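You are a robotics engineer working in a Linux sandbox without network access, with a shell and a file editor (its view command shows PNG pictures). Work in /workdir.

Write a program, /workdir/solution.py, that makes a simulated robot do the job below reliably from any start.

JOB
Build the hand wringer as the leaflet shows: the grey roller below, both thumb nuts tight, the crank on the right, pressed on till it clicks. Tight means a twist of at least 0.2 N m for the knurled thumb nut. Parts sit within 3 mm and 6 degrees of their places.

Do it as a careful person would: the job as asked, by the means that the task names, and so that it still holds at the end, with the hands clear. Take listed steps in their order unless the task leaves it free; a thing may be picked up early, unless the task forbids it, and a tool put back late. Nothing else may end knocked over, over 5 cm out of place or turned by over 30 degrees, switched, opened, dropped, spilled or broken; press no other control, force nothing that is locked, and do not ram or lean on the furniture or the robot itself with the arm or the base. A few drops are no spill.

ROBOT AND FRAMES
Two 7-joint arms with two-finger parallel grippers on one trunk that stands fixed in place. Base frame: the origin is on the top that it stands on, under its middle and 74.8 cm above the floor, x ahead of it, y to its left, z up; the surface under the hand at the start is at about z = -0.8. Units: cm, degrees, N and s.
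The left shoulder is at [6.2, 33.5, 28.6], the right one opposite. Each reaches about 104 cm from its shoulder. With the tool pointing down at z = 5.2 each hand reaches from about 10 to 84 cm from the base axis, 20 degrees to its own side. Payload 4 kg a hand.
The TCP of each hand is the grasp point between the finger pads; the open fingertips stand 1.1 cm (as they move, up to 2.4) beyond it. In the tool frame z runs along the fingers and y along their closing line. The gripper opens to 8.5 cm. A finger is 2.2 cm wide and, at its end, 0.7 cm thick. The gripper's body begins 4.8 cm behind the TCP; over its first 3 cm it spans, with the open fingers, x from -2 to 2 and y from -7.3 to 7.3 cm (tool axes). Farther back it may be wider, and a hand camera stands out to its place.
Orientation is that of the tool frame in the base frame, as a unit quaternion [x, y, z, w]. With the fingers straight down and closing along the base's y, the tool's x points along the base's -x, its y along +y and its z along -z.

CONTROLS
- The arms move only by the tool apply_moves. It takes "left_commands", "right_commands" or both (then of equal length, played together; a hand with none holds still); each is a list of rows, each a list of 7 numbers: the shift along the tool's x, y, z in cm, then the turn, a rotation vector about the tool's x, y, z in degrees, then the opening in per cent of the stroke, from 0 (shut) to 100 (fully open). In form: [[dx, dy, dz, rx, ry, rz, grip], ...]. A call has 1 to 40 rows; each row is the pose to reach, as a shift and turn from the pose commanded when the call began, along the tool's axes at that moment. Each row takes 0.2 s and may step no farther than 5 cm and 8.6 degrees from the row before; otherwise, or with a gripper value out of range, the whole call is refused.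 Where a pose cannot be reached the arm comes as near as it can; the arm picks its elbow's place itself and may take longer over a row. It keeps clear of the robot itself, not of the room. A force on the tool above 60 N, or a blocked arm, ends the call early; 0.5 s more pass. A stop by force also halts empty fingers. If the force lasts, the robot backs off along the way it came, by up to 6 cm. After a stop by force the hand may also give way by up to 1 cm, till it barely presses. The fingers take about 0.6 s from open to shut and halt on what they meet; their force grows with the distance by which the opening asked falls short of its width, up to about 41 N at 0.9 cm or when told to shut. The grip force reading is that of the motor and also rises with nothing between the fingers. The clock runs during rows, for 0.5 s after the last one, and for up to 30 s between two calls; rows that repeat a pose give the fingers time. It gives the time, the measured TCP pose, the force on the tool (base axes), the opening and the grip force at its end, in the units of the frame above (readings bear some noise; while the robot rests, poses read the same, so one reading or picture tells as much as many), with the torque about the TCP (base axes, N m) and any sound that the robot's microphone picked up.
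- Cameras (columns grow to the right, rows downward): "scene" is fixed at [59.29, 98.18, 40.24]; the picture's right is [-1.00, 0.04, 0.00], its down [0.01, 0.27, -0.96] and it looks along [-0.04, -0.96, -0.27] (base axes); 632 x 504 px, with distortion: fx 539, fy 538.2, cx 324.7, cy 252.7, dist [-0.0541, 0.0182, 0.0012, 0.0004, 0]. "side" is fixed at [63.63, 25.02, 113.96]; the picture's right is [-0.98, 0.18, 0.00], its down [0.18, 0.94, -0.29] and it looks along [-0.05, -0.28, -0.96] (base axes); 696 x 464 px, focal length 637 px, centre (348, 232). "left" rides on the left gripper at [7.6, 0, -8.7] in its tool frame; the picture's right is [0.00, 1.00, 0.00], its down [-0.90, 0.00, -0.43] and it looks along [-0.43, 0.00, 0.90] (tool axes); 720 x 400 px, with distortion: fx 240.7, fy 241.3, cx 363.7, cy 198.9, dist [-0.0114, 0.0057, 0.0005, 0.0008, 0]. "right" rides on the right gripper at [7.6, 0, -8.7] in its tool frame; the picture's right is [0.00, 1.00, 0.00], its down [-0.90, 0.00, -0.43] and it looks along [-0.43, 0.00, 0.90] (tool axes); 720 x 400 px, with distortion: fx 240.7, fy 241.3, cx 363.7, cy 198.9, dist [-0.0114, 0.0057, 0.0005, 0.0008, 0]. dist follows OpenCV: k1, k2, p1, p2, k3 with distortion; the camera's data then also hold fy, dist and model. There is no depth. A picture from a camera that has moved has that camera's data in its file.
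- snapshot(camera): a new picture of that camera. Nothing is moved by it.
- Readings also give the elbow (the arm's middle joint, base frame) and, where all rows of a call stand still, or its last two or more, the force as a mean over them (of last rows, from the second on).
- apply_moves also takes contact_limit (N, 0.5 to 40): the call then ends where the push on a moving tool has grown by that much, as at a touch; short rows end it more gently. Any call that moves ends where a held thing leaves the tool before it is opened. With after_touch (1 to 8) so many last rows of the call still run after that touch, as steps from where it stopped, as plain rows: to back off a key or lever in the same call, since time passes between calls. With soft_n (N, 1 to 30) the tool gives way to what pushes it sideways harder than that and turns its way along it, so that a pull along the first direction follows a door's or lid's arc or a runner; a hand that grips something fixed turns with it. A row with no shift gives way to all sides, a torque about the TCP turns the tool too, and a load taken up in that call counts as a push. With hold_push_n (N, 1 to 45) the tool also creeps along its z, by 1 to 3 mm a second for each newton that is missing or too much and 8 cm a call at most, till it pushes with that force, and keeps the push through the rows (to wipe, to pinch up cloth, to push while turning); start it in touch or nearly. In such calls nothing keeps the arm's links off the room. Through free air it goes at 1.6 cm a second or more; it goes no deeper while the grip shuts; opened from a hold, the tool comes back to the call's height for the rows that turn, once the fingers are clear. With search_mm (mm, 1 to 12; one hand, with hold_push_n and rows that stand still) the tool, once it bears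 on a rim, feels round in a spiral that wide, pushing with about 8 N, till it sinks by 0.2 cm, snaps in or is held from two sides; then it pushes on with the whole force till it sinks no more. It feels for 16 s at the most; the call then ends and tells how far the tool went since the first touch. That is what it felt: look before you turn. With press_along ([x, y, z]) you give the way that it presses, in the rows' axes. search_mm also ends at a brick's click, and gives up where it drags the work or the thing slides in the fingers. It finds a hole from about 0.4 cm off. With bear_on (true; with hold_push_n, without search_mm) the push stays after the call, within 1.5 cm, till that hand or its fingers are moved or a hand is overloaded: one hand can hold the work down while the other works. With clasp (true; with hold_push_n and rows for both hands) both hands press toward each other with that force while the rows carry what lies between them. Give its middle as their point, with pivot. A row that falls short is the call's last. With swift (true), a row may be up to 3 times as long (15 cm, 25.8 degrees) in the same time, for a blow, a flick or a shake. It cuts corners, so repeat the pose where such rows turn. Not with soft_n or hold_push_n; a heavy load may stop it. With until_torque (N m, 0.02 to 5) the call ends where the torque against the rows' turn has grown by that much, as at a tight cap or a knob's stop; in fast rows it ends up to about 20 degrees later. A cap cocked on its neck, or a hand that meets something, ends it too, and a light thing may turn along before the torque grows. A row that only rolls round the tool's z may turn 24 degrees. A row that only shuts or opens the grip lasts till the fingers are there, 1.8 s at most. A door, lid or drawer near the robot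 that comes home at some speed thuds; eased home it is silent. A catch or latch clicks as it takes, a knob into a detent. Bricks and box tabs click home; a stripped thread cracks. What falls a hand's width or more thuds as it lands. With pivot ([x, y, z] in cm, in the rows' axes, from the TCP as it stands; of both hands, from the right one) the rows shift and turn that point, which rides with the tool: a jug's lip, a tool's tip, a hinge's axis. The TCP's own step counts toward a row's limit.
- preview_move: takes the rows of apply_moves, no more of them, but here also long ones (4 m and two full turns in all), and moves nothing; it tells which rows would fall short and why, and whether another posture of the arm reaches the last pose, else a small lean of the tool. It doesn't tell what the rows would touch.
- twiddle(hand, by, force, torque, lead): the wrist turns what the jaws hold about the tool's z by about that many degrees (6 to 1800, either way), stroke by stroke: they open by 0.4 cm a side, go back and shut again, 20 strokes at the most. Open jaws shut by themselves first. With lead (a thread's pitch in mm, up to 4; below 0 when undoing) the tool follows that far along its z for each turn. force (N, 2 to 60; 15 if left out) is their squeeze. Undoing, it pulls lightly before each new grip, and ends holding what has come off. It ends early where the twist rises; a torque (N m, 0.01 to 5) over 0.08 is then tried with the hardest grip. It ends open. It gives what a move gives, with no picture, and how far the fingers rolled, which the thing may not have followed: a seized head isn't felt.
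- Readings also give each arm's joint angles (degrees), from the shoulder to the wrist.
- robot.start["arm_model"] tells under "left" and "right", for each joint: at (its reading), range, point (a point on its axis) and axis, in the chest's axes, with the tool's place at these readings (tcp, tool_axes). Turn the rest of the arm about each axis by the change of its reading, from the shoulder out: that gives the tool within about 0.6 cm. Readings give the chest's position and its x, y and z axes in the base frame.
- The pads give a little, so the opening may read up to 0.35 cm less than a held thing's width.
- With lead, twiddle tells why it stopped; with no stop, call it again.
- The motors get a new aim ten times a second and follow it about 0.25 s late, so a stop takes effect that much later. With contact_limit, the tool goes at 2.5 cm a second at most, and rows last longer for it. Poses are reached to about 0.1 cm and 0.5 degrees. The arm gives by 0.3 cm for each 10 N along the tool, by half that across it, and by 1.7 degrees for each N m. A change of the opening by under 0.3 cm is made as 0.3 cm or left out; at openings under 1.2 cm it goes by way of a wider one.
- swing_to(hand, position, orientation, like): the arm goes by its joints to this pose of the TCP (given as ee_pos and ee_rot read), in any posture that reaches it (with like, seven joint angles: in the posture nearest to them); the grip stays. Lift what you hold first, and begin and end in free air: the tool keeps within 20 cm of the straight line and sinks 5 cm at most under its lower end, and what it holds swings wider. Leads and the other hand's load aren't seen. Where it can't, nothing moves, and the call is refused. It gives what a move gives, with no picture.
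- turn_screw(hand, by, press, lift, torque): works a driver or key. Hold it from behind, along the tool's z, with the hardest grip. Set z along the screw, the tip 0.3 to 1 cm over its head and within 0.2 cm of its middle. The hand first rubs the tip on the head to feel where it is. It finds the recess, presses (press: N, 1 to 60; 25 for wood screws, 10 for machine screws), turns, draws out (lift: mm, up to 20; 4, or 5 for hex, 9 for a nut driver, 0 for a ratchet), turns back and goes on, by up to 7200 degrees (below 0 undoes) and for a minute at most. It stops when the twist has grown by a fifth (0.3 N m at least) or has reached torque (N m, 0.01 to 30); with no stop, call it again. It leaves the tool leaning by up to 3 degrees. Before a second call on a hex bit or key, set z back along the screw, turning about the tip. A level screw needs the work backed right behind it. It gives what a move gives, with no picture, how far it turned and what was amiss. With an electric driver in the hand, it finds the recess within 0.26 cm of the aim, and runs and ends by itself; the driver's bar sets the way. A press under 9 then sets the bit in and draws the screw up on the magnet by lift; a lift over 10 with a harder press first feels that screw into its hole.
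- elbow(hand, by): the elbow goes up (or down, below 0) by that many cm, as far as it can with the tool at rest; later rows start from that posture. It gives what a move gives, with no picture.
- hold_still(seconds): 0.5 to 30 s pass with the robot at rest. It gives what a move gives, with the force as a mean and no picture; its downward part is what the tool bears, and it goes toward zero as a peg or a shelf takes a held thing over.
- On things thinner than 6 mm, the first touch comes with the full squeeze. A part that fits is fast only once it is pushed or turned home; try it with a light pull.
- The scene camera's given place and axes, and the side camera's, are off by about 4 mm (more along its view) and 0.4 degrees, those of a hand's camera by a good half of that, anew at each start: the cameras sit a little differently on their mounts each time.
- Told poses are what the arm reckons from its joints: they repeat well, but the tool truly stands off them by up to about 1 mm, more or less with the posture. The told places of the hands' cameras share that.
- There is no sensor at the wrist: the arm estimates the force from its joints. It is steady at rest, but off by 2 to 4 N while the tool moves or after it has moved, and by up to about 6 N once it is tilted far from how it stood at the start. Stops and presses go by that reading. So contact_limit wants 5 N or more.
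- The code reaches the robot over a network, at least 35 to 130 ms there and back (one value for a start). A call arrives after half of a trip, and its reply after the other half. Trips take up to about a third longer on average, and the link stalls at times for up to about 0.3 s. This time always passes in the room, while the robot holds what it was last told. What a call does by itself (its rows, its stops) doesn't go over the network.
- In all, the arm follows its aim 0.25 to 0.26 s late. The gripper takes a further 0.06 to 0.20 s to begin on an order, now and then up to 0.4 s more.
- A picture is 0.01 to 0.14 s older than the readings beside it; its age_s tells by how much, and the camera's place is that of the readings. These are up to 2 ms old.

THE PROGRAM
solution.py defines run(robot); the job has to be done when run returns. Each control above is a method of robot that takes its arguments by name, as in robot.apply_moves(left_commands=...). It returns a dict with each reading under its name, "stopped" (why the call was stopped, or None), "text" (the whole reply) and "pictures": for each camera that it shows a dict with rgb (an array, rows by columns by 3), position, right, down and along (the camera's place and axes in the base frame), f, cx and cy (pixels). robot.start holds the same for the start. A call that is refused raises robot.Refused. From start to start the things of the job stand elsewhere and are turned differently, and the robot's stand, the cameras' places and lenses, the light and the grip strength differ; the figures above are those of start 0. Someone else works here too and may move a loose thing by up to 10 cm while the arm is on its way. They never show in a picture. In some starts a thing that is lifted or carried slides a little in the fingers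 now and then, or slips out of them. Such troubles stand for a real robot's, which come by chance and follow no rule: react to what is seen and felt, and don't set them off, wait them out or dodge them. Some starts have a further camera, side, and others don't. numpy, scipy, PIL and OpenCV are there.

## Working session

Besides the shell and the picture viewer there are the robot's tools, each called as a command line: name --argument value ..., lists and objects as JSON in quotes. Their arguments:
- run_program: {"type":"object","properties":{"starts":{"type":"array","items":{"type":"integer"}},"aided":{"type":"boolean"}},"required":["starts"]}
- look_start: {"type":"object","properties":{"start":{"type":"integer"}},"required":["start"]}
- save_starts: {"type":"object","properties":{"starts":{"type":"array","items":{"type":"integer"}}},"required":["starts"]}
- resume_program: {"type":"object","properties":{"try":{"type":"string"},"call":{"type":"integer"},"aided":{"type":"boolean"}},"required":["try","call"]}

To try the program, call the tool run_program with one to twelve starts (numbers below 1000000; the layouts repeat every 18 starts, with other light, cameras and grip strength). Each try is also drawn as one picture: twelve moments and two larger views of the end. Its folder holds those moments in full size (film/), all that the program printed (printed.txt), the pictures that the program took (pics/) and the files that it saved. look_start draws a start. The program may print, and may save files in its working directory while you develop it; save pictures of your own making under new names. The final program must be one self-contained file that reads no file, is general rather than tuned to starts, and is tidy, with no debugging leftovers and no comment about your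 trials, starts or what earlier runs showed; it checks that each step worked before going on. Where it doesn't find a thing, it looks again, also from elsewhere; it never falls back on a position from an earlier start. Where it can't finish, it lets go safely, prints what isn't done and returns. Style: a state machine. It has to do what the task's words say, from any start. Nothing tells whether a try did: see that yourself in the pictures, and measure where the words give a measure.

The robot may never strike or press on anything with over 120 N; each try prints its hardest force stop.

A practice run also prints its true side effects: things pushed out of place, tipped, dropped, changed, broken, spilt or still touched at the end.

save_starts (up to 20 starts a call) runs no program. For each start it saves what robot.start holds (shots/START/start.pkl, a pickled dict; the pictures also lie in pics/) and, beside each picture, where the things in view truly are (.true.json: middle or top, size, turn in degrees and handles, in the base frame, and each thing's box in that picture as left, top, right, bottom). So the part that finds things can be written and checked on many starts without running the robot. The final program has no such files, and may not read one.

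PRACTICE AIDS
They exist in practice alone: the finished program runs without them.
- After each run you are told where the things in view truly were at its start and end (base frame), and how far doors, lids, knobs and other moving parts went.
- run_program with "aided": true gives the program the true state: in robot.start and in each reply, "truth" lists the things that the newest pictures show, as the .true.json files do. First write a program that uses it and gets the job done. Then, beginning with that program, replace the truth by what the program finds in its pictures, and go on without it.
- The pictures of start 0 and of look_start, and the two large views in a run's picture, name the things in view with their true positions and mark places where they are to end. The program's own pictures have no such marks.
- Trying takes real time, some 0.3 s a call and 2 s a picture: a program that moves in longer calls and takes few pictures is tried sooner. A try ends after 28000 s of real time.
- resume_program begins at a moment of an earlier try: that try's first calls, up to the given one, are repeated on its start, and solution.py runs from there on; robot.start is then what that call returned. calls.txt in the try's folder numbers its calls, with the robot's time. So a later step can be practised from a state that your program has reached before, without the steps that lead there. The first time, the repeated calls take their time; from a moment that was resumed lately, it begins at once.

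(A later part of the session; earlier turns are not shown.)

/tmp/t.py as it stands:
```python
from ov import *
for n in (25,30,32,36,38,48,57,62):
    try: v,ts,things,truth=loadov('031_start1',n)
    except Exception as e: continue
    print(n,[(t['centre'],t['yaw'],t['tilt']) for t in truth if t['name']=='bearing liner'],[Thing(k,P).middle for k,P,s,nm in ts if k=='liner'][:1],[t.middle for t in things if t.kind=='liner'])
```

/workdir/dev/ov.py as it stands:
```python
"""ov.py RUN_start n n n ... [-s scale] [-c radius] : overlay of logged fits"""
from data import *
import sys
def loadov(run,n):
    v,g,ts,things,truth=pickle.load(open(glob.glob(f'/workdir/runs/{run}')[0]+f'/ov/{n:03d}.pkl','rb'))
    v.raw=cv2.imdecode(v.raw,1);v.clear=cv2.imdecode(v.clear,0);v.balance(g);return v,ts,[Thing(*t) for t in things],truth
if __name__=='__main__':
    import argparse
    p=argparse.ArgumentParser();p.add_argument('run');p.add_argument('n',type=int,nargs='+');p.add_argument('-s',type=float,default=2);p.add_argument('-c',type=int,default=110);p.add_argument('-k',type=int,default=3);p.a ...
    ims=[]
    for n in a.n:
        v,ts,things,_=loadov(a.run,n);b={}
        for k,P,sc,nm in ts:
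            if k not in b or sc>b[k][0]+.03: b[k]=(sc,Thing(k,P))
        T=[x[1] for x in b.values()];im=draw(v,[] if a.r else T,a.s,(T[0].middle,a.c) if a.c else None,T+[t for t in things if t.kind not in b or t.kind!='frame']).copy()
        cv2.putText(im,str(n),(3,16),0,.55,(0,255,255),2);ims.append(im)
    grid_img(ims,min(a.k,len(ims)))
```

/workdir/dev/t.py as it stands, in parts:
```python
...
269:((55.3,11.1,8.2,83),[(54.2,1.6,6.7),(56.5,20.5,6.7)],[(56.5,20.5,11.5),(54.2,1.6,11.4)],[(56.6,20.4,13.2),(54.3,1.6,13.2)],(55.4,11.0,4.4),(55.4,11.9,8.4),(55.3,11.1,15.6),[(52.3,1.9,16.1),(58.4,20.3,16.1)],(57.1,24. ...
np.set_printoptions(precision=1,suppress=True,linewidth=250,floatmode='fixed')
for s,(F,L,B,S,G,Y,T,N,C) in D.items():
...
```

View /workdir/v/a.png

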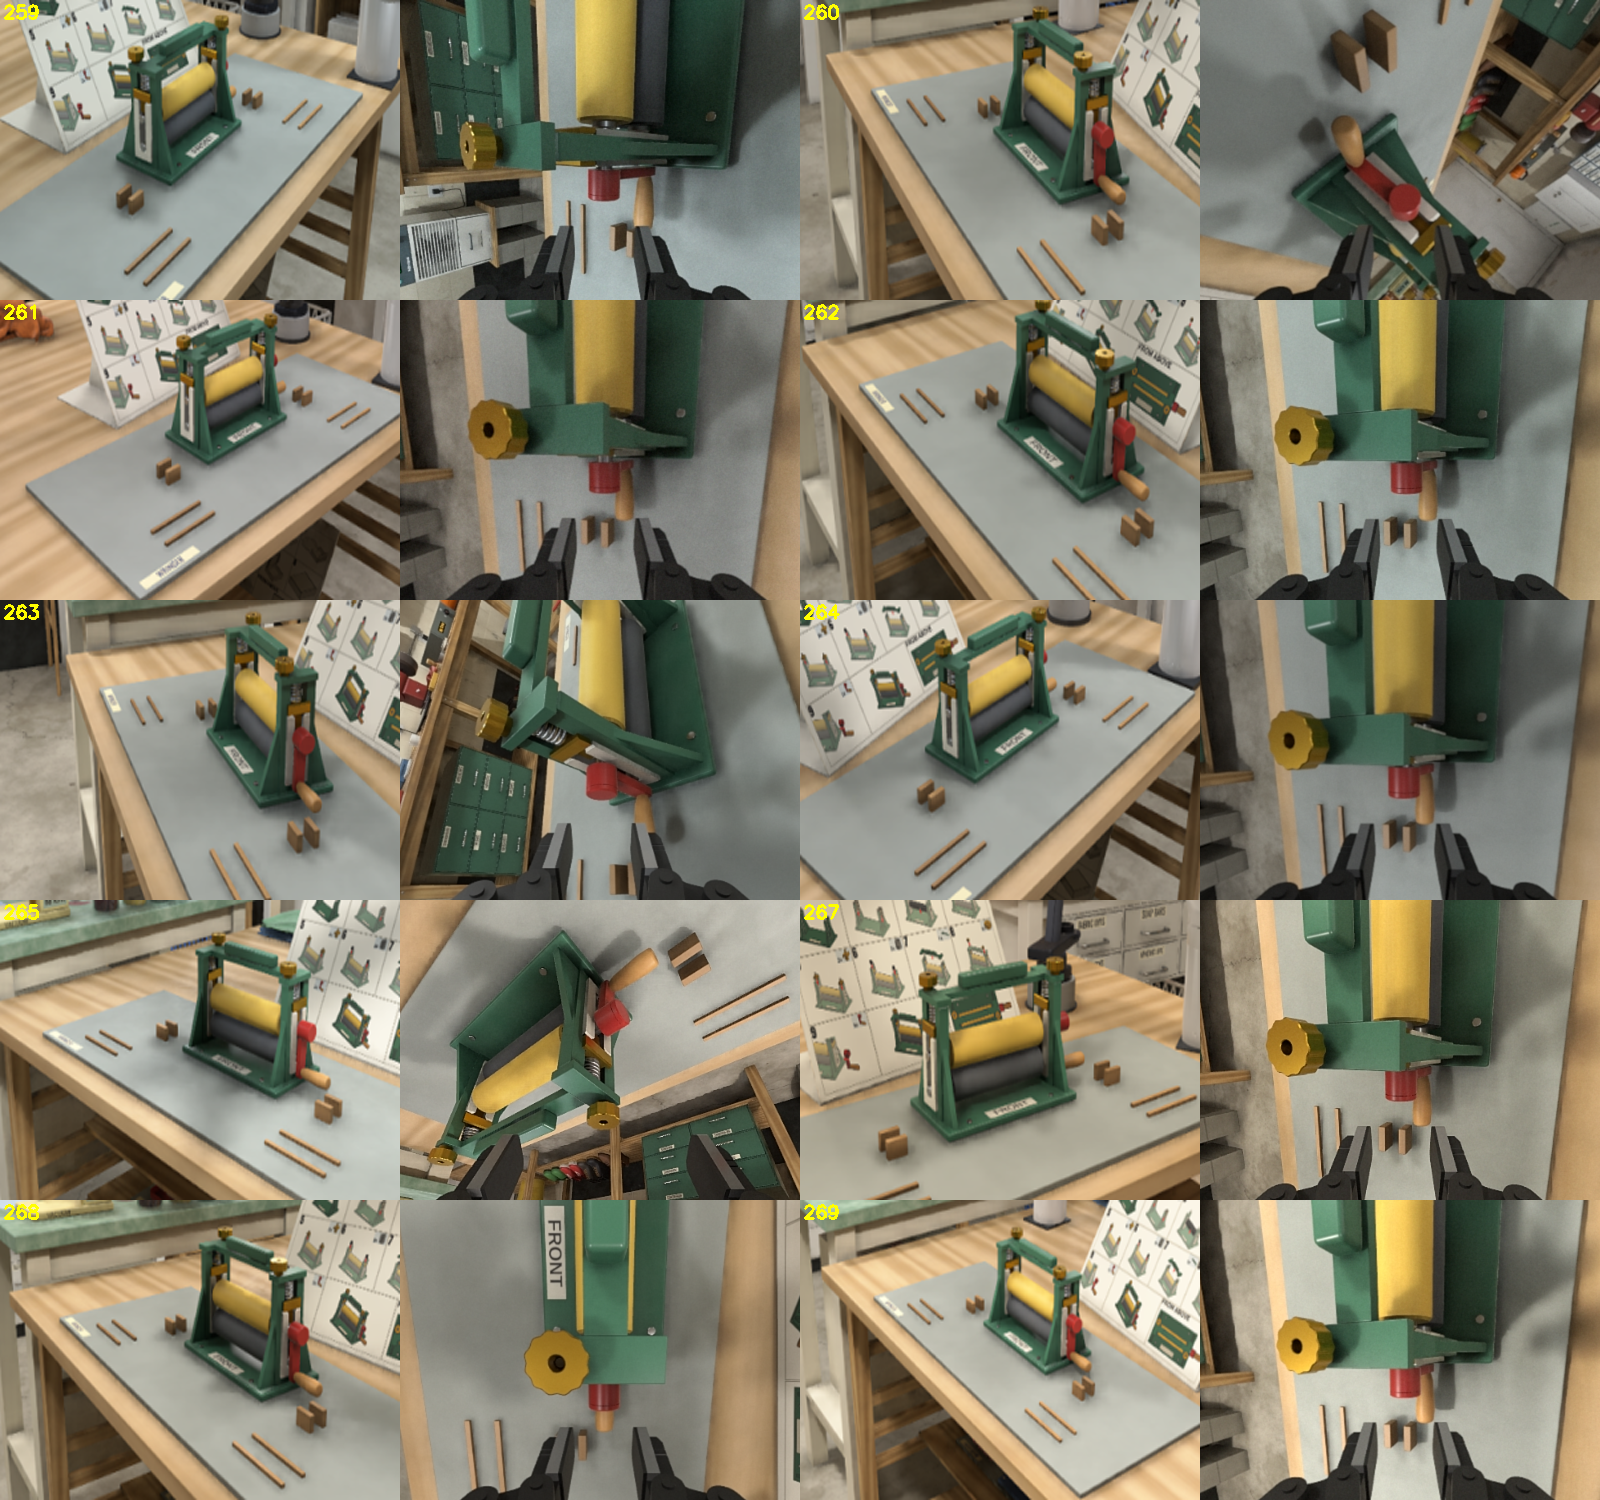

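```bash
cd /workdir; grep -nE "open\(|pickle|json|truth|imwrite|imread|TODO|debug|trial|start [0-9]" solution.py; grep -n "^import\|^from" solution.py; grep -n "print(" solution.py; awk '{ if (length($0)>m) m=length($0) } END {print m}' solution.py; sed -n 1,30p solution.py
```

```text
9:import contextlib
10:import copy
11:import functools
12:import itertools
13:from collections import Counter, namedtuple
15:import cv2
16:import numpy as np
17:from scipy import ndimage
18:from scipy.spatial import ConvexHull
19:from scipy.spatial.transform import Rotation
1660:                print(f"looking from elsewhere: {setback}")
1697:                print(f"{self.seat.name}: {setback}")
2258:        print("Not done: " + ", ".join(left) if left else "The wringer is built.")
129
"""Builds the hand wringer with two arms.

Shapes of the parts are fitted to the hand cameras' pictures (Scene), a planner picks hands and grasps
(Planner), and a state machine (Builder) takes the leaflet's steps in order and checks each of them.

Lengths are in cm, angles in degrees, forces in N. A pose is a 4 x 4 matrix. The wringer frame's own
axes are: x to the right (seen from FRONT), y to the back, z up from the board.
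"""
import contextlib
import copy
import functools
import itertools
from collections import Counter, namedtuple

import cv2
import numpy as np
from scipy import ndimage
from scipy.spatial import ConvexHull
from scipy.spatial.transform import Rotation

HANDS = ("left", "right")


class Setback(Exception):
    """A step did not work; the state machine looks again and tries anew."""


# NumPy raises the last two where a picture or a plan leaves nothing to choose from.
TROUBLES = (Setback, ValueError, IndexError)
```

run_program --starts '[270,271,272,273,274,275,276,284,289,294]'

```text
start 270: the program ran to its end; ended at 933 s after 374 calls; force stops 0; side effects: none; picture: runs/070_start270/film.png
truly, at the start (base frame, cm): bearing liner middle [77.8, -11.6, 4.9], turned 74.0 degrees; pressure block middle [57.4, -14.6, 3.4], turned -14.0 degrees; wringer spring middle [22.5, 1.0, 1.9], turned -93.0 degrees; bearing liner middle [64.3, -25.2, 4.9], turned 89.0 degrees; pressure block middle [31.1, 19.3, 3.3], turned 50.0 degrees; wringer spring middle [14.5, 9.9, 1.9], turned -19.0 degrees; grey roller middle [70.5, -13.4, 2.8], turned 44.0 degrees; yellow roller middle [38.3, 19.4, 2.8], turned 44.0 degrees; top bar middle [64.8, -37.0, 2.0], turned -133.0 degrees; knurled thumb nut middle [63.3, -0.2, 1.7], turned 41.0 degrees; knurled thumb nut middle [54.4, 1.5, 1.7], turned 152.0 degrees; wringer crank middle [18.5, 16.9, 1.9], turned -123.0 degrees; hand wringer leaflet middle [24.2, -22.3, 13.2], turned 133.0 degrees; wringer frame middle [44.5, -6.1, 8.6], turned 134.0 degrees; wringer board middle [47.3, -3.3, 1.4], turned 134.0 degrees
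truly, at the end (base frame, cm): bearing liner middle [37.9, 0.7, 7.1], turned 134.0 degrees; pressure block middle [37.9, 0.7, 11.9], turned -46.0 degrees; wringer spring middle [51.3, -12.8, 13.6], turned 112.0 degrees; bearing liner middle [51.3, -12.9, 7.1], turned -46.0 degrees; pressure block middle [51.3, -12.9, 11.9], turned -46.0 degrees; wringer spring middle [37.9, 0.7, 13.6], turned -64.0 degrees; grey roller middle [44.6, -6.0, 4.8], turned -136.0 degrees; yellow roller middle [44.0, -5.4, 8.8], turned -136.0 degrees; top bar middle [44.5, -6.0, 16.1], turned -46.0 degrees; knurled thumb nut middle [49.8, -14.2, 16.5], turned 126.0 degrees; knurled thumb nut middle [39.3, 2.1, 16.5], turned 163.0 degrees; wringer crank middle [35.0, 4.0, 6.2], turned 44.0 degrees; hand wringer leaflet middle [24.2, -22.3, 13.2], turned 133.0 degrees
The wringer is built.

start 271: the program ran to its end; ended at 1097 s after 457 calls; force stops 0; side effects: none; picture: runs/070_start271/film.png
truly, at the start (base frame, cm): bearing liner middle [91.2, 8.2, 0.8], turned 63.0 degrees; pressure block middle [54.9, 27.7, 3.0], turned -19.0 degrees; wringer spring middle [14.7, 11.6, 1.6], turned -163.0 degrees; bearing liner middle [70.9, 10.3, 4.6], turned 175.0 degrees; pressure block middle [14.1, 16.4, 3.0], turned -43.0 degrees; wringer spring middle [26.2, 9.7, 1.6], turned -67.0 degrees; grey roller middle [72.6, 17.8, 2.5], turned 79.0 degrees; yellow roller middle [27.5, 26.8, 2.5], turned 79.0 degrees; top bar middle [69.7, -2.0, 1.7], turned 169.0 degrees; knurled thumb nut middle [53.7, 22.6, 1.4], turned 79.0 degrees; knurled thumb nut middle [46.1, 27.0, 1.4], turned 69.0 degrees; wringer crank middle [12.1, 5.3, 1.6], turned 12.0 degrees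; hand wringer leaflet middle [45.9, -16.1, 12.9], turned 167.0 degrees; wringer frame middle [46.9, 9.2, 8.4], turned 169.0 degrees; wringer board middle [47.7, 13.1, 1.1], turned 169.0 degrees
truly, at the end (base frame, cm): bearing liner middle [37.7, 11.1, 6.8], turned -12.0 degrees; pressure block middle [56.3, 7.3, 11.6], turned -12.0 degrees; wringer spring middle [56.3, 7.3, 13.3], turned -148.0 degrees; bearing liner middle [56.3, 7.2, 6.8], turned 168.0 degrees; pressure block middle [37.7, 11.0, 11.6], turned -12.0 degrees; wringer spring middle [37.7, 11.0, 13.3], turned 49.0 degrees; grey roller middle [47.1, 9.2, 4.5], turned 79.0 degrees; yellow roller middle [46.0, 9.4, 8.5], turned 78.0 degrees; top bar middle [47.1, 9.1, 15.8], turned 169.0 degrees; knurled thumb nut middle [38.1, 12.9, 16.2], turned -61.0 degrees; knurled thumb nut middle [55.9, 5.3, 16.2], turned -119.0 degrees; wringer crank middle [33.3, 12.0, 5.9], turned 80.0 degrees; hand wringer leaflet middle [45.9, -16.1, 12.9], turned 167.0 degrees
left spring: the left arm fell short by 18.9 cm: stopped in row 7 (left hand): the held thing left the tool; the commanded pose is now the measured one
right thumb nut: the left arm fell short by 16.6 cm: stopped in row 5 (left hand): the held thing left the tool; the commanded pose is now the measured one
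right thumb nut: the left arm fell short by 6.7 cm: stopped in row 23 (left hand): the held thing left the tool; the commanded pose is now the measured one
The wringer is built.

start 272: the program ran to its end; ended at 866 s after 370 calls; force stops 0; side effects: none; picture: runs/070_start272/film.png
truly, at the start (base frame, cm): bearing liner middle [48.9, -25.8, 4.6], turned 158.0 degrees; pressure block middle [32.5, -27.5, 3.0], turned 129.0 degrees; wringer spring middle [71.5, 23.8, 1.6], turned -21.0 degrees; bearing liner middle [56.7, -18.8, 4.6], turned -30.0 degrees; pressure block middle [67.3, 5.5, 3.0], turned -39.0 degrees; wringer spring middle [56.5, 14.6, 1.6], turned -158.0 degrees; grey roller middle [39.7, -27.4, 2.5], turned -47.0 degrees; yellow roller middle [73.5, 3.9, 2.5], turned -47.0 degrees; top bar middle [18.2, -26.9, 1.4], turned 142.0 degrees; knurled thumb nut middle [54.7, -14.9, 1.4], turned -47.0 degrees; knurled thumb nut middle [61.3, -5.4, 1.4], turned -78.0 degrees; wringer crank middle [74.6, 16.8, 1.6], turned 21.0 degrees; wringer frame middle [47.8, -1.5, 8.3], turned 43.0 degrees; wringer board middle [50.5, -4.4, 1.1], turned 43.0 degrees; hand wringer leaflet middle [27.9, 17.5, 12.9], turned 47.0 degrees
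truly, at the end (base frame, cm): bearing liner middle [40.8, -8.0, 6.8], turned 42.0 degrees; pressure block middle [40.8, -8.0, 11.6], turned 42.0 degrees; wringer spring middle [54.9, 4.9, 13.3], turned -98.0 degrees; bearing liner middle [54.8, 4.8, 6.8], turned -138.0 degrees; pressure block middle [54.8, 4.8, 11.6], turned 42.0 degrees; wringer spring middle [40.9, -8.2, 13.3], turned 125.0 degrees; grey roller middle [47.9, -1.6, 4.5], turned 132.0 degrees; yellow roller middle [48.5, -0.9, 8.5], turned -48.0 degrees; top bar middle [47.8, -1.5, 15.8], turned -138.0 degrees; knurled thumb nut middle [39.5, -6.5, 16.2], turned -37.0 degrees; knurled thumb nut middle [56.1, 3.5, 16.2], turned 112.0 degrees; wringer crank middle [58.1, 7.8, 5.9], turned -48.0 degrees; hand wringer leaflet middle [27.9, 17.5, 12.9], turned 47.0 degrees
The wringer is built.

start 273: the program ran to its end; ended at 975 s after 391 calls; force stops 0; side effects: none; picture: runs/070_start273/film.png
truly, at the start (base frame, cm): bearing liner middle [74.6, -10.3, 4.4], turned 92.0 degrees; pressure block middle [56.8, -1.5, 2.8], turned 14.0 degrees; wringer spring middle [57.8, 36.5, 1.4], turned -155.0 degrees; bearing liner middle [72.6, 15.9, 4.4], turned -79.0 degrees; pressure block middle [45.9, 32.8, 2.8], turned 171.0 degrees; wringer spring middle [42.4, 46.6, 1.4], turned 49.0 degrees; grey roller middle [69.2, -8.9, 2.3], turned 7.0 degrees; yellow roller middle [63.5, 36.8, 2.3], turned 7.0 degrees; top bar middle [55.2, -26.4, 1.4], turned 110.0 degrees; knurled thumb nut middle [69.6, 7.3, 1.2], turned 136.0 degrees; knurled thumb nut middle [72.8, 23.8, 0.5], turned 68.0 degrees; wringer crank middle [39.2, 35.6, 0.9], turned 41.0 degrees; canning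 lid middle [42.8, -58.6, 20.5], turned 177.0 degrees; new plum jam jar middle [42.8, -58.6, 15.1], turned 177.0 degrees; wringer frame middle [52.9, 12.7, 8.1], turned 97.0 degrees; canning lid middle [32.9, -59.9, 20.5], turned 177.0 degrees
truly, at the end (base frame, cm): bearing liner middle [51.9, 22.2, 6.6], turned 97.0 degrees; pressure block middle [51.9, 22.2, 11.4], turned -83.0 degrees; wringer spring middle [54.2, 3.3, 13.1], turned 124.0 degrees; bearing liner middle [54.2, 3.3, 6.6], turned -83.0 degrees; pressure block middle [54.2, 3.3, 11.4], turned -83.0 degrees; wringer spring middle [51.9, 22.2, 13.1], turned -100.0 degrees; grey roller middle [53.1, 12.8, 4.3], turned 7.0 degrees; yellow roller middle [53.0, 13.7, 8.3], turned -173.0 degrees; top bar middle [53.1, 12.7, 15.5], turned -83.0 degrees; knurled thumb nut middle [52.3, 3.1, 16.0], turned 72.0 degrees; knurled thumb nut middle [53.8, 22.4, 16.0], turned 138.0 degrees; wringer crank middle [51.5, 26.6, 5.6], turned 7.0 degrees; canning lid middle [42.8, -58.6, 20.5], turned 177.0 degrees; canning lid middle [32.9, -59.9, 20.5], turned 177.0 degrees; new plum jam jar middle [42.8, -58.6, 15.1], turned 177.0 degrees; new apple sauce jar middle [32.9, -59.9, 15.1], turned 177.0 degrees
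truly, parts that move: jar sealer head slides from 0 (shut) to 36 (open) mm: 0.2 at the start, 0.2 to 0.2 on the way, 0.2 at the end
The wringer is built.

start 274: the program ran to its end; ended at 1011 s after 401 calls; force stops 0; side effects: none; picture: runs/070_start274/film.png
truly, at the start (base frame, cm): bearing liner middle [81.9, -23.4, 0.9], turned 40.0 degrees; pressure block middle [62.5, -3.6, 3.1], turned -11.0 degrees; wringer spring middle [36.9, 15.1, 1.7], turned -11.0 degrees; bearing liner middle [56.7, 9.0, 4.7], turned -178.0 degrees; pressure block middle [29.7, 19.4, 3.1], turned -1.0 degrees; wringer spring middle [16.3, 20.6, 1.7], turned 1.0 degrees; grey roller middle [71.5, -3.5, 2.6], turned 52.0 degrees; yellow roller middle [35.0, 24.5, 2.6], turned 52.0 degrees; top bar middle [69.3, -24.8, 1.8], turned 134.0 degrees; knurled thumb nut middle [61.9, 7.5, 1.5], turned 173.0 degrees; knurled thumb nut middle [50.0, 11.6, 1.5], turned 52.0 degrees; wringer crank middle [18.0, 12.3, 1.7], turned -71.0 degrees; hand wringer leaflet middle [36.7, -24.6, 13.0], turned 144.0 degrees; wringer frame middle [44.6, 0.1, 8.4], turned 142.0 degrees; wringer board middle [47.1, 3.3, 1.2], turned 142.0 degrees
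truly, at the end (base frame, cm): bearing liner middle [37.2, 5.9, 6.9], turned -38.0 degrees; pressure block middle [52.2, -5.7, 11.7], turned 142.0 degrees; wringer spring middle [52.3, -5.6, 13.4], turned 5.0 degrees; bearing liner middle [52.2, -5.7, 6.9], turned 142.0 degrees; pressure block middle [37.1, 5.9, 11.7], turned 142.0 degrees; wringer spring middle [37.2, 5.9, 13.4], turned -29.0 degrees; grey roller middle [44.8, 0.1, 4.6], turned 52.0 degrees; yellow roller middle [44.0, 0.7, 8.6], turned 52.0 degrees; top bar middle [44.7, 0.2, 15.8], turned -38.0 degrees; knurled thumb nut middle [51.0, -7.2, 16.3], turned -133.0 degrees; knurled thumb nut middle [38.3, 7.5, 16.3], turned 135.0 degrees; wringer crank middle [33.7, 8.7, 5.9], turned -129.0 degrees; hand wringer leaflet middle [36.7, -24.6, 13.0], turned 144.0 degrees
truly, parts that move: jar sealer head slides from 0 (shut) to 36 (open) mm: 0.2 at the start, 0.2 to 0.2 on the way, 0.2 at the end
The wringer is built.

start 275: the program ran to its end; ended at 847 s after 380 calls; force stops 0; side effects: none; picture: runs/070_start275/film.png
truly, at the start (base frame, cm): bearing liner middle [67.2, 1.1, 4.2], turned 87.0 degrees; pressure block middle [60.7, -10.6, 2.6], turned 38.0 degrees; wringer spring middle [28.8, 11.2, 1.2], turned -90.0 degrees; bearing liner middle [69.3, -14.8, 4.2], turned -137.0 degrees; pressure block middle [27.8, -0.7, 2.6], turned 151.0 degrees; wringer spring middle [15.6, 11.4, 1.2], turned -177.0 degrees; grey roller middle [71.9, -8.9, 2.1], turned 55.0 degrees; yellow roller middle [34.0, 17.2, 2.1], turned 55.0 degrees; top bar middle [67.2, -34.5, 1.3], turned -127.0 degrees; knurled thumb nut middle [61.7, 3.2, 0.9], turned -46.0 degrees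; knurled thumb nut middle [52.1, 5.6, 0.9], turned 79.0 degrees; wringer crank middle [16.7, 2.2, 1.2], turned -75.0 degrees; hand wringer leaflet middle [34.4, -30.4, 12.4], turned 142.0 degrees; wringer frame middle [44.9, -6.7, 7.9], turned 145.0 degrees; wringer board middle [47.2, -3.4, 0.7], turned 145.0 degrees
truly, at the end (base frame, cm): bearing liner middle [37.1, -1.2, 6.4], turned 145.0 degrees; pressure block middle [52.7, -12.0, 11.1], turned -35.0 degrees; wringer spring middle [37.2, -1.1, 12.9], turned 30.0 degrees; bearing liner middle [52.7, -12.1, 6.4], turned -35.0 degrees; pressure block middle [37.1, -1.2, 11.1], turned 145.0 degrees; wringer spring middle [52.8, -11.9, 12.9], turned -42.0 degrees; grey roller middle [45.0, -6.6, 4.0], turned -125.0 degrees; yellow roller middle [44.0, -6.1, 8.0], turned -125.0 degrees; top bar middle [45.0, -6.6, 15.3], turned -35.0 degrees; knurled thumb nut middle [51.6, -13.6, 15.7], turned 102.0 degrees; knurled thumb nut middle [38.2, 0.4, 15.7], turned 135.0 degrees; wringer crank middle [33.4, 1.3, 5.4], turned -116.0 degrees; hand wringer leaflet middle [34.4, -30.4, 12.4], turned 142.0 degrees
The wringer is built.

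start 276: the program ran to its end; ended at 1106 s after 449 calls; force stops 0; side effects: none; picture: runs/070_start276/film.png
truly, at the start (base frame, cm): bearing liner middle [77.9, -27.0, 1.3], turned 41.0 degrees; pressure block middle [49.0, 9.2, 3.0], turned 50.0 degrees; wringer spring middle [24.2, 9.1, 1.6], turned 144.0 degrees; bearing liner middle [82.1, -22.0, 1.3], turned 48.0 degrees; pressure block middle [20.5, 21.8, 3.0], turned -122.0 degrees; wringer spring middle [24.8, 3.5, 1.6], turned 153.0 degrees; grey roller middle [69.5, -5.6, 2.5], turned 52.0 degrees; yellow roller middle [33.0, 22.5, 2.5], turned 52.0 degrees; top bar middle [62.3, -30.5, 1.7], turned 16.0 degrees; knurled thumb nut middle [59.8, 12.0, 0.8], turned -37.0 degrees; knurled thumb nut middle [48.2, 15.6, 1.3], turned 172.0 degrees; wringer crank middle [15.8, 16.0, 1.6], turned 69.0 degrees; wringer frame middle [42.6, -1.9, 8.3], turned 142.0 degrees; wringer board middle [45.1, 1.2, 1.1], turned 142.0 degrees; hand wringer leaflet middle [25.1, -23.5, 12.8], turned 144.0 degrees
truly, at the end (base frame, cm): bearing liner middle [50.3, -7.7, 6.8], turned -38.0 degrees; pressure block middle [50.3, -7.7, 11.5], turned -38.0 degrees; wringer spring middle [35.3, 4.0, 13.3], turned -21.0 degrees; bearing liner middle [35.3, 3.9, 6.8], turned -38.0 degrees; pressure block middle [35.3, 3.9, 11.5], turned 142.0 degrees; wringer spring middle [50.3, -7.7, 13.3], turned 168.0 degrees; grey roller middle [42.9, -1.9, 4.4], turned -128.0 degrees; yellow roller middle [42.0, -1.3, 8.4], turned 52.0 degrees; top bar middle [42.7, -1.9, 15.7], turned 142.0 degrees; knurled thumb nut middle [36.5, 5.4, 16.1], turned 47.0 degrees; knurled thumb nut middle [49.1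, -9.3, 16.1], turned -102.0 degrees; wringer crank middle [31.8, 6.6, 5.8], turned -125.0 degrees; hand wringer leaflet middle [25.1, -23.5, 12.8], turned 144.0 degrees
left liner: it slipped out of the fingers
left liner: it slipped out of the fingers
left thumb nut: it slipped out of the fingers
The wringer is built.

start 284: the program ran to its end; ended at 987 s after 397 calls; force stops 0; side effects: none; picture: runs/070_start284/film.png
truly, at the start (base frame, cm): bearing liner middle [53.9, -17.1, 4.8], turned 85.0 degrees; pressure block middle [66.0, 4.9, 3.2], turned -115.0 degrees; wringer spring middle [41.9, 46.7, 0.7], turned -97.0 degrees; bearing liner middle [56.6, -28.9, 1.5], turned -166.0 degrees; pressure block middle [49.8, 48.9, 3.2], turned -103.0 degrees; wringer spring middle [45.6, 42.1, 1.8], turned -101.0 degrees; grey roller middle [64.6, -9.5, 2.7], turned -5.0 degrees; yellow roller middle [68.9, 36.3, 2.7], turned -5.0 degrees; top bar middle [45.4, -18.7, 1.9], turned -93.0 degrees; knurled thumb nut middle [74.5, 10.7, 0.9], turned 92.0 degrees; knurled thumb nut middle [67.8, 14.0, 1.6], turned -95.0 degrees; wringer crank middle [58.4, 48.3, 1.8], turned 3.0 degrees; hand wringer leaflet middle [26.7, 12.6, 13.1], turned 85.0 degrees; jar sealer head middle [53.0, -63.7, 28.5], slid to 0.02 (shut 0.0, open 3.6); canning lid middle [28.0, -52.3, 20.9], turned 165.0 degrees; wringer frame middle [53.4, 15.1, 8.5], turned 85.0 degrees
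truly, at the end (base frame, cm): bearing liner middle [52.6, 5.6, 7.0], turned 85.0 degrees; pressure block middle [52.6, 5.6, 11.8], turned 85.0 degrees; wringer spring middle [54.4, 24.6, 13.5], turned -141.0 degrees; bearing liner middle [54.4, 24.6, 7.0], turned -95.0 degrees; pressure block middle [54.4, 24.6, 11.8], turned 85.0 degrees; wringer spring middle [52.7, 5.7, 13.5], turned 49.0 degrees; grey roller middle [53.5, 15.0, 4.7], turned 175.0 degrees; yellow roller middle [53.5, 16.0, 8.7], turned 175.0 degrees; top bar middle [53.4, 15.1, 16.0], turned -96.0 degrees; knurled thumb nut middle [56.3, 24.4, 16.4], turned -9.0 degrees; knurled thumb nut middle [50.6, 5.9, 16.4], turned -160.0 degrees; wringer crank middle [54.8, 28.9, 6.1], turned -8.0 degrees; canning lid middle [28.0, -52.3, 20.9], turned 165.0 degrees; jar sealer head middle [53.0, -63.7, 28.5], slid to 0.02 (shut 0.0, open 3.6); jar sealer pump middle [41.3, -65.6, 25.4], slid to -0.0 (shut 0.0, open 4.0); new plum jam jar middle [28.0, -52.3, 15.5], turned 165.0 degrees
truly, parts that move: jar sealer head slides from 0 (shut) to 36 (open) mm: 0.2 at the start, 0.2 to 0.2 on the way, 0.2 at the end; jar sealer pump slides from 0 (shut) to 40 (open) mm: -0 at the start, -0 to -0 on the way, -0 at the end
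The wringer is built.

start 289: the program ran to its end; ended at 908 s after 400 calls; force stops 0; side effects: none; picture: runs/070_start289/film.png
truly, at the start (base frame, cm): bearing liner middle [91.2, 8.2, 0.8], turned 63.0 degrees; pressure block middle [54.9, 27.7, 3.0], turned -19.0 degrees; wringer spring middle [14.7, 11.6, 1.6], turned -163.0 degrees; bearing liner middle [70.9, 10.3, 4.6], turned 175.0 degrees; pressure block middle [14.1, 16.4, 3.0], turned -43.0 degrees; wringer spring middle [26.2, 9.7, 1.6], turned -67.0 degrees; grey roller middle [72.6, 17.8, 2.5], turned 79.0 degrees; yellow roller middle [27.5, 26.8, 2.5], turned 79.0 degrees; top bar middle [69.7, -2.0, 1.7], turned 169.0 degrees; knurled thumb nut middle [53.7, 22.6, 1.4], turned 79.0 degrees; knurled thumb nut middle [46.1, 27.0, 1.4], turned 69.0 degrees; wringer crank middle [12.1, 5.3, 1.6], turned 12.0 degrees; hand wringer leaflet middle [45.9, -16.1, 12.9], turned 167.0 degrees; wringer frame middle [46.9, 9.2, 8.4], turned 169.0 degrees; wringer board middle [47.7, 13.1, 1.1], turned 169.0 degrees
truly, at the end (base frame, cm): bearing liner middle [37.7, 11.1, 6.8], turned -12.0 degrees; pressure block middle [56.3, 7.3, 11.6], turned -12.0 degrees; wringer spring middle [37.7, 11.0, 13.3], turned 161.0 degrees; bearing liner middle [56.3, 7.3, 6.8], turned 168.0 degrees; pressure block middle [37.7, 11.0, 11.6], turned 168.0 degrees; wringer spring middle [56.3, 7.4, 13.4], turned -28.0 degrees; grey roller middle [47.1, 9.2, 4.5], turned 78.0 degrees; yellow roller middle [46.1, 9.4, 8.5], turned 78.0 degrees; top bar middle [47.0, 9.1, 15.8], turned 169.0 degrees; knurled thumb nut middle [38.1, 13.0, 16.2], turned -134.0 degrees; knurled thumb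 nut middle [55.9, 5.4, 16.2], turned 142.0 degrees; wringer crank middle [33.3, 11.9, 5.9], turned -102.0 degrees; hand wringer leaflet middle [45.9, -16.1, 12.9], turned 167.0 degrees
left spring: the fingers did not close on it as expected
The wringer is built.

start 294: the program ran to its end; ended at 1001 s after 388 calls; force stops 0; side effects: none; picture: runs/070_start294/film.png
truly, at the start (base frame, cm): bearing liner middle [77.9, -27.0, 1.1], turned 41.0 degrees; pressure block middle [49.0, 9.2, 2.8], turned 50.0 degrees; wringer spring middle [24.2, 9.1, 1.4], turned 144.0 degrees; bearing liner middle [82.1, -22.0, 1.1], turned 48.0 degrees; pressure block middle [20.5, 21.8, 2.8], turned -122.0 degrees; wringer spring middle [24.8, 3.5, 1.4], turned 153.0 degrees; grey roller middle [69.5, -5.6, 2.3], turned 52.0 degrees; yellow roller middle [33.0, 22.5, 2.3], turned 52.0 degrees; top bar middle [62.3, -30.5, 1.5], turned 16.0 degrees; knurled thumb nut middle [59.8, 12.0, 0.7], turned -37.0 degrees; knurled thumb nut middle [48.2, 15.6, 1.2], turned 172.0 degrees; wringer crank middle [15.8, 16.0, 1.4], turned 69.0 degrees; hand wringer leaflet middle [25.1, -23.5, 12.7], turned 144.0 degrees; wringer frame middle [42.6, -1.9, 8.2], turned 142.0 degrees; wringer board middle [45.1, 1.2, 0.9], turned 142.0 degrees
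truly, at the end (base frame, cm): bearing liner middle [50.2, -7.8, 6.6], turned -38.0 degrees; pressure block middle [50.2, -7.8, 11.4], turned -38.0 degrees; wringer spring middle [35.2, 3.9, 13.2], turned -21.0 degrees; bearing liner middle [35.2, 3.9, 6.6], turned -38.0 degrees; pressure block middle [35.2, 3.8, 11.4], turned 142.0 degrees; wringer spring middle [50.3, -7.6, 13.1], turned -102.0 degrees; grey roller middle [42.7, -1.9, 4.3], turned -128.0 degrees; yellow roller middle [42.0, -1.4, 8.3], turned 52.0 degrees; top bar middle [42.7, -2.0, 15.6], turned 143.0 degrees; knurled thumb nut middle [36.4, 5.4, 16.0], turned 48.0 degrees; knurled thumb nut middle [49.0, -9.3, 16.0], turned 77.0 degrees; wringer crank middle [31.7, 6.6, 5.7], turned -129.0 degrees; hand wringer leaflet middle [25.1, -23.5, 12.7], turned 144.0 degrees
The wringer is built.
```

```bash
cd /workdir; cd dev; python3 - <<'E'
import re
s=open('t.py').read()
D='''D={270:((44.5,-6.1,8.6,134),[(37.9,.7,7.1),(51.3,-12.9,7.1)],[(37.9,.7,11.9),(51.3,-12.9,11.9)],[(51.3,-12.8,13.6),(37.9,.7,13.6)],(44.6,-6.0,4.8),(44.0,-5.4,8.8),(44.5,-6.0,16.1),[(49.8,-14.2,16.5),(39.3,2.1,16.5)],(35.0,4.0,6.2)),
271:((46.9,9.2,8.4,169),[(37.7,11.1,6.8),(56.3,7.2,6.8)],[(56.3,7.3,11.6),(37.7,11.0,11.6)],[(56.3,7.3,13.3),(37.7,11.0,13.3)],(47.1,9.2,4.5),(46.0,9.4,8.5),(47.1,9.1,15.8),[(38.1,12.9,16.2),(55.9,5.3,16.2)],(33.3,12.0,5.9)),
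272:((47.8,-1.5,8.3,43),[(40.8,-8.0,6.8),(54.8,4.8,6.8)],[(40.8,-8.0,11.6),(54.8,4.8,11.6)],[(54.9,4.9,13.3),(40.9,-8.2,13.3)],(47.9,-1.6,4.5),(48.5,-.9,8.5),(47.8,-1.5,15.8),[(39.5,-6.5,16.2),(56.1,3.5,16.2)],(58.1,7.8,5.9)),
273:((52.9,12.7,8.1,97),[(51.9,22.2,6.6),(54.2,3.3,6.6)],[(51.9,22.2,11.4),(54.2,3.3,11.4)],[(54.2,3.3,13.1),(51.9,22.2,13.1)],(53.1,12.8,4.3),(53.0,13.7,8.3),(53.1,12.7,15.5),[(52.3,3.1,16.0),(53.8,22.4,16.0)],(51.5,26.6,5.6)),
274:((44.6,.1,8.4,142),[(37.2,5.9,6.9),(52.2,-5.7,6.9)],[(52.2,-5.7,11.7),(37.1,5.9,11.7)],[(52.3,-5.6,13.4),(37.2,5.9,13.4)],(44.8,.1,4.6),(44.0,.7,8.6),(44.7,.2,15.8),[(51.0,-7.2,16.3),(38.3,7.5,16.3)],(33.7,8.7,5.9)),
275:((44.9,-6.7,7.9,145),[(37.1,-1.2,6.4),(52.7,-12.1,6.4)],[(52.7,-12.0,11.1),(37.1,-1.2,11.1)],[(37.2,-1.1,12.9),(52.8,-11.9,12.9)],(45.0,-6.6,4.0),(44.0,-6.1,8.0),(45.0,-6.6,15.3),[(51.6,-13.6,15.7),(38.2,.4,15.7)],(33.4,1.3,5.4)),
276:((42.6,-1.9,8.3,142),[(50.3,-7.7,6.8),(35.3,3.9,6.8)],[(50.3,-7.7,11.5),(35.3,3.9,11.5)],[(35.3,4.0,13.3),(50.3,-7.7,13.3)],(42.9,-1.9,4.4),(42.0,-1.3,8.4),(42.7,-1.9,15.7),[(36.5,5.4,16.1),(49.1,-9.3,16.1)],(31.8,6.6,5.8)),
284:((53.4,15.1,8.5,85),[(52.6,5.6,7.0),(54.4,24.6,7.0)],[(52.6,5.6,11.8),(54.4,24.6,11.8)],[(54.4,24.6,13.5),(52.7,5.7,13.5)],(53.5,15.0,4.7),(53.5,16.0,8.7),(53.4,15.1,16.0),[(56.3,24.4,16.4),(50.6,5.9,16.4)],(54.8,28.9,6.1)),
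289:((46.9,9.2,8.4,169),[(37.7,11.1,6.8),(56.3,7.3,6.8)],[(56.3,7.3,11.6),(37.7,11.0,11.6)],[(37.7,11.0,13.3),(56.3,7.4,13.4)],(47.1,9.2,4.5),(46.1,9.4,8.5),(47.0,9.1,15.8),[(38.1,13.0,16.2),(55.9,5.4,16.2)],(33.3,11.9,5.9)),
294:((42.6,-1.9,8.2,142),[(50.2,-7.8,6.6),(35.2,3.9,6.6)],[(50.2,-7.8,11.4),(35.2,3.8,11.4)],[(35.2,3.9,13.2),(50.3,-7.6,13.1)],(42.7,-1.9,4.3),(42.0,-1.4,8.3),(42.7,-2.0,15.6),[(36.4,5.4,16.0),(49.0,-9.3,16.0)],(31.7,6.6,5.7))}
'''
s=s[:s.index('D={')]+D+s[s.index('np.set_print'):]
open('t.py','w').write(s)
E
python3 t.py; cd ..; cmp solution.py runs/070_start294/solution.py && echo "solution.py unchanged"
```

```text
270 moved 0.1 L [ 9.5 -0.0  6.3] B [ 9.5 -0.0 11.1] [-9.5 -0.0 11.1] S [-9.5 -0.1 12.8] [ 9.5 -0.0 12.8] G [ 0.1 -0.1  4.0] Y [ 0.9 -0.1  8.0] T [ 0.1  0.0 15.3] N [-9.4  2.0 15.7] [ 9.6 -2.0 15.7] C [13.9 -0.3  5.4]
271 moved 0.1 L [9.5 0.0 6.2] B [-9.5 -0.1 11.0] [ 9.5  0.1 11.0] S [-9.5 -0.1 12.7] [ 9.5  0.1 12.7] G [-0.1 -0.1  3.9] Y [ 1.0 -0.0  7.9] T [-0.1  0.0 15.2] N [ 9.5 -1.8 15.6] [-9.5  1.9 15.6] C [14.0  0.0  5.3]
272 moved 0.1 L [-9.5  0.0  6.3] B [-9.5  0.0 11.1] [ 9.5  0.0 11.1] S [ 9.6  0.0 12.8] [-9.5 -0.2 12.8] G [ 0.1 -0.1  4.0] Y [1.0 0.0 8.0] T [ 0.1  0.1 15.3] N [-9.4  2.0 15.7] [ 9.6 -1.8 15.7] C [13.9 -0.0  5.4]
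273 moved 0.2 L [ 9.5 -0.0  6.3] B [ 9.5 -0.0 11.1] [-9.5 -0.0 11.1] S [-9.5 -0.0 12.8] [ 9.5 -0.0 12.8] G [ 0.0 -0.1  4.0] Y [ 0.9 -0.1  8.0] T [-0.1 -0.0 15.2] N [-9.5  1.9 15.7] [ 9.5 -1.9 15.7] C [13.9 -0.1  5.3]
274 moved 0.1 L [ 9.5 -0.0  6.3] B [-9.5  0.0 11.1] [ 9.6  0.1 11.1] S [-9.5 -0.1 12.8] [ 9.5 -0.0 12.8] G [-0.1 -0.1  4.0] Y [ 0.9 -0.0  8.0] T [ 0.1 -0.1 15.2] N [-9.4  1.9 15.7] [ 9.6 -1.9 15.7] C [14.0 -0.1  5.3]
275 moved 0.1 L [9.5 0.0 6.3] B [-9.5 -0.1 11.0] [ 9.5  0.0 11.0] S [ 9.5 -0.1 12.8] [-9.5 -0.2 12.8] G [-0.1 -0.1  3.9] Y [1.1 0.1 7.9] T [-0.1 -0.1 15.2] N [-9.5  1.9 15.6] [ 9.5 -1.9 15.6] C [14.0  0.1  5.3]
276 moved 0.2 L [-9.5  0.0  6.3] B [-9.5  0.0 11.0] [ 9.5 -0.0 11.0] S [ 9.5 -0.1 12.8] [-9.5  0.0 12.8] G [-0.1 -0.1  3.9] Y [1.0 0.0 7.9] T [ 0.1  0.1 15.2] N [ 9.4 -1.9 15.6] [-9.5  2.0 15.6] C [13.9  0.0  5.3]
284 moved 0.1 L [-9.5 -0.0  6.3] B [-9.5 -0.0 11.1] [ 9.5  0.0 11.1] S [ 9.5  0.0 12.8] [-9.4 -0.1 12.8] G [-0.1 -0.0  4.0] Y [0.9 0.1 8.0] T [-0.0  0.1 15.3] N [ 9.5 -1.9 15.7] [-9.4  2.0 15.7] C [13.9  0.0  5.4]
289 moved 0.1 L [ 9.5 -0.0  6.2] B [-9.5 -0.0 11.0] [ 9.5  0.1 11.0] S [ 9.5  0.1 12.7] [-9.5 -0.1 12.8] G [-0.1 -0.0  3.9] Y [ 0.9 -0.0  7.9] T [-0.0  0.1 15.2] N [ 9.5 -1.9 15.6] [-9.5  1.9 15.6] C [14.0  0.1  5.3]
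294 moved 0.1 L [-9.5 -0.0  6.2] B [-9.5 -0.0 11.0] [ 9.5  0.1 11.0] S [ 9.5  0.0 12.8] [-9.5 -0.2 12.7] G [ 0.0 -0.0  3.9] Y [ 0.9 -0.0  7.9] T [-0.0  0.0 15.2] N [ 9.5 -1.9 15.6] [-9.5  1.9 15.6] C [13.9  0.0  5.3]
solution.py unchangedTraceback (most recent call last):
  File "/workdir/dev/t.py", line 21, in <module>
    a=cv2.imread(sorted(glob.glob(f'/workdir/runs/069_start{s}/film/*.png'))[-1]);h,w=a.shape[:2];a=cv2.resize(a[int(h*.38):int(h*.82),int(w*.28):int(w*.75)],(400,300),interpolation=cv2.INTER_CUBIC)
                 ~~~~~~~~~~~~~~~~~~~~~~~~~~~~~~~~~~~~~~~~~~~~~~~~~~~~~~~~~~~^^^^
IndexError: list index out of range
```

View /workdir/v/a.png

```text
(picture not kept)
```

```bash
cd /workdir/dev; sed -i 's/069_start/070_start/g' t.py; python3 t.py >/dev/null; cd ..; grep -v "is built" runs/069_*/printed.txt runs/070_*/printed.txt | cut -c1-120
```

```text
runs/069_start261/printed.txt:left spring: the fingers did not close on it as expected
runs/069_start263/printed.txt:top bar: the fingers did not close on it as expected
runs/069_start263/printed.txt:right thumb nut: it slipped out of the fingers
runs/069_start264/printed.txt:left spring: the fingers did not close on it as expected
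runs/069_start267/printed.txt:top bar: it slipped out of the fingers
runs/069_start267/printed.txt:crank: no hand can back the frame up
runs/069_start268/printed.txt:right thumb nut: it slipped out of the fingers
runs/069_start269/printed.txt:right pressure block: it slipped out of the fingers
runs/070_start271/printed.txt:left spring: the left arm fell short by 18.9 cm: stopped in row 7 (left hand): the held th
runs/070_start271/printed.txt:right thumb nut: the left arm fell short by 16.6 cm: stopped in row 5 (left hand): the hel
runs/070_start271/printed.txt:right thumb nut: the left arm fell short by 6.7 cm: stopped in row 23 (left hand): the hel
runs/070_start276/printed.txt:left liner: it slipped out of the fingers
runs/070_start276/printed.txt:left liner: it slipped out of the fingers
runs/070_start276/printed.txt:left thumb nut: it slipped out of the fingers
runs/070_start289/printed.txt:left spring: the fingers did not close on it as expected
```

View /workdir/v/a.png

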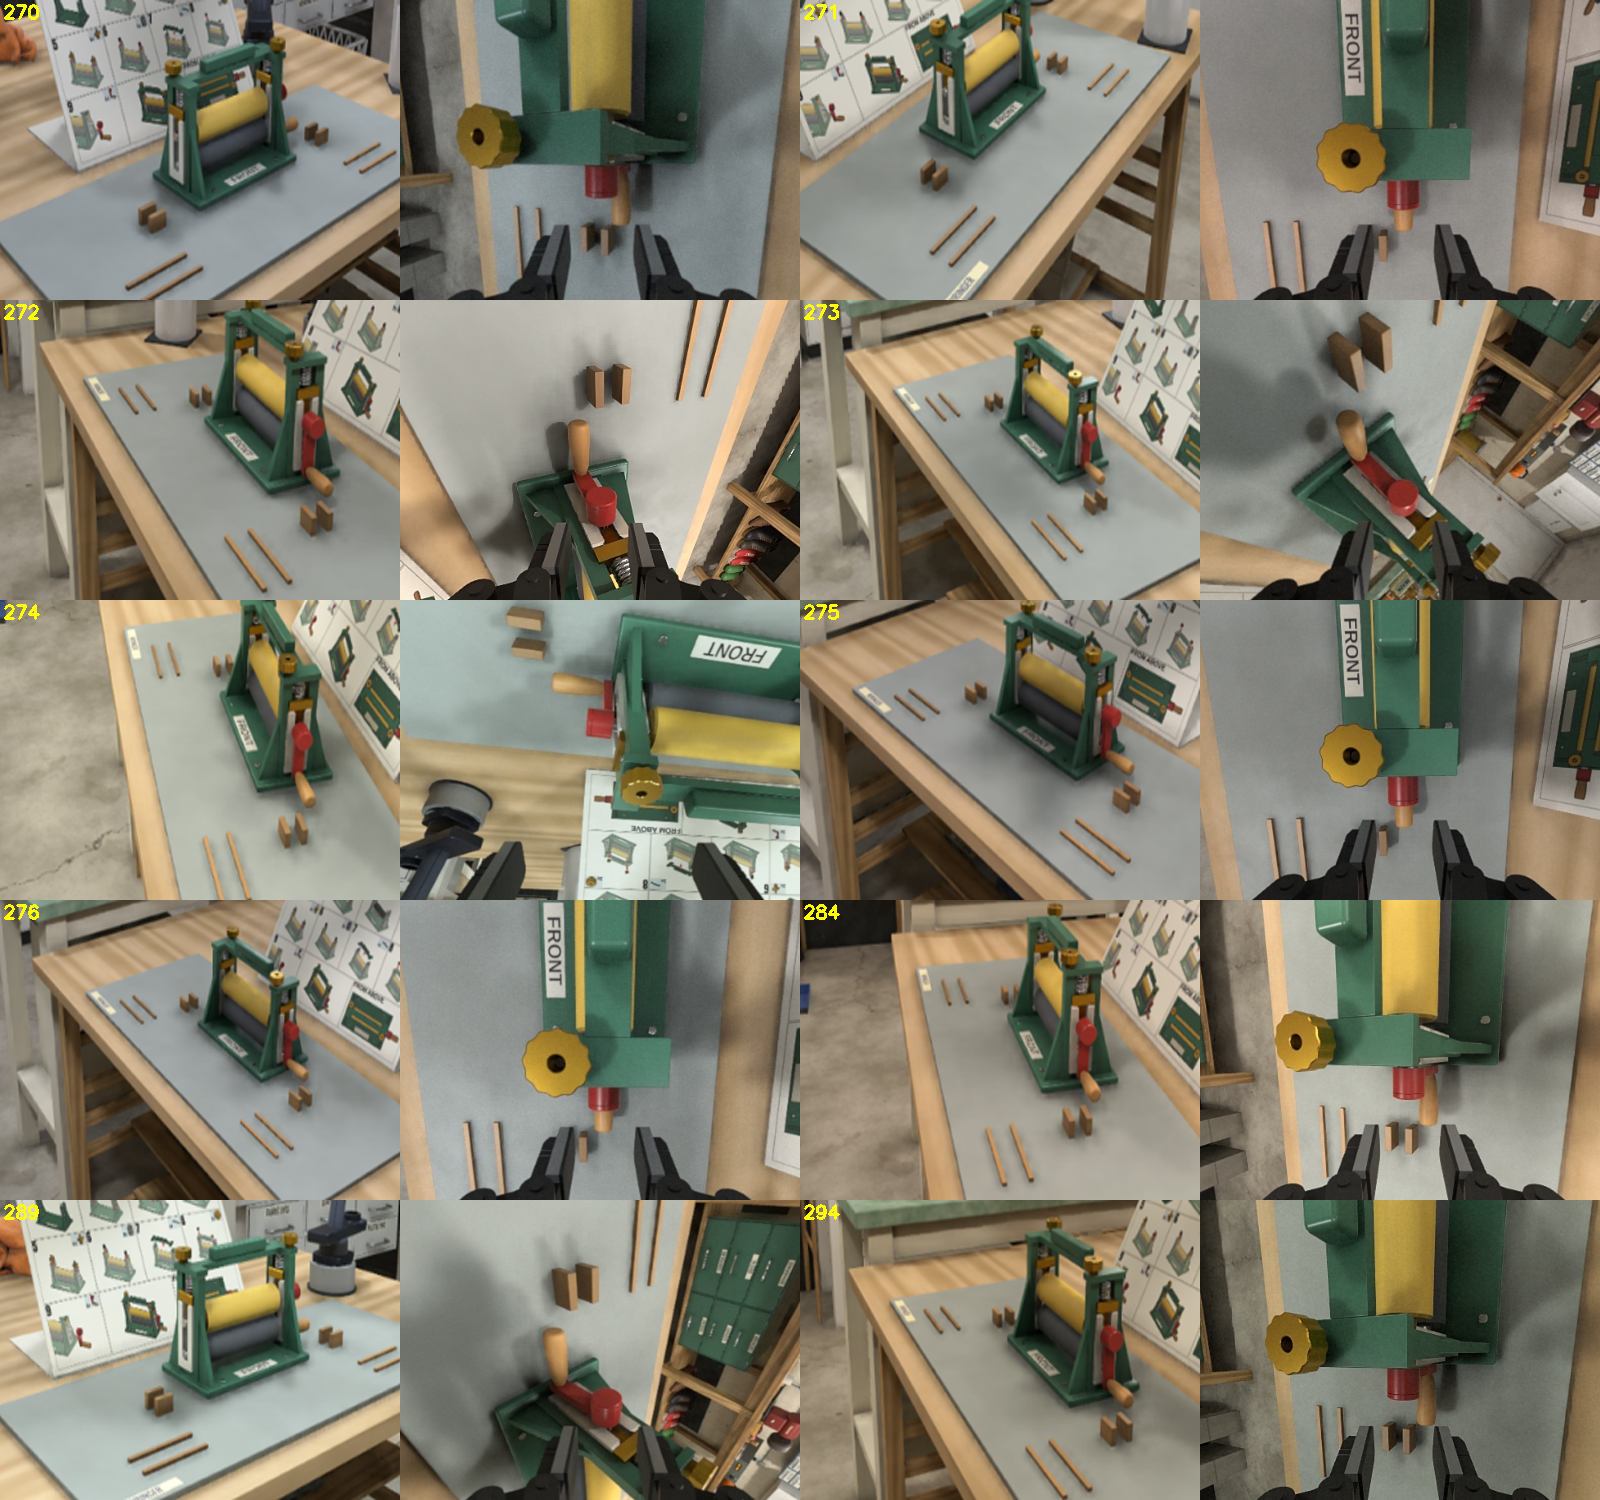

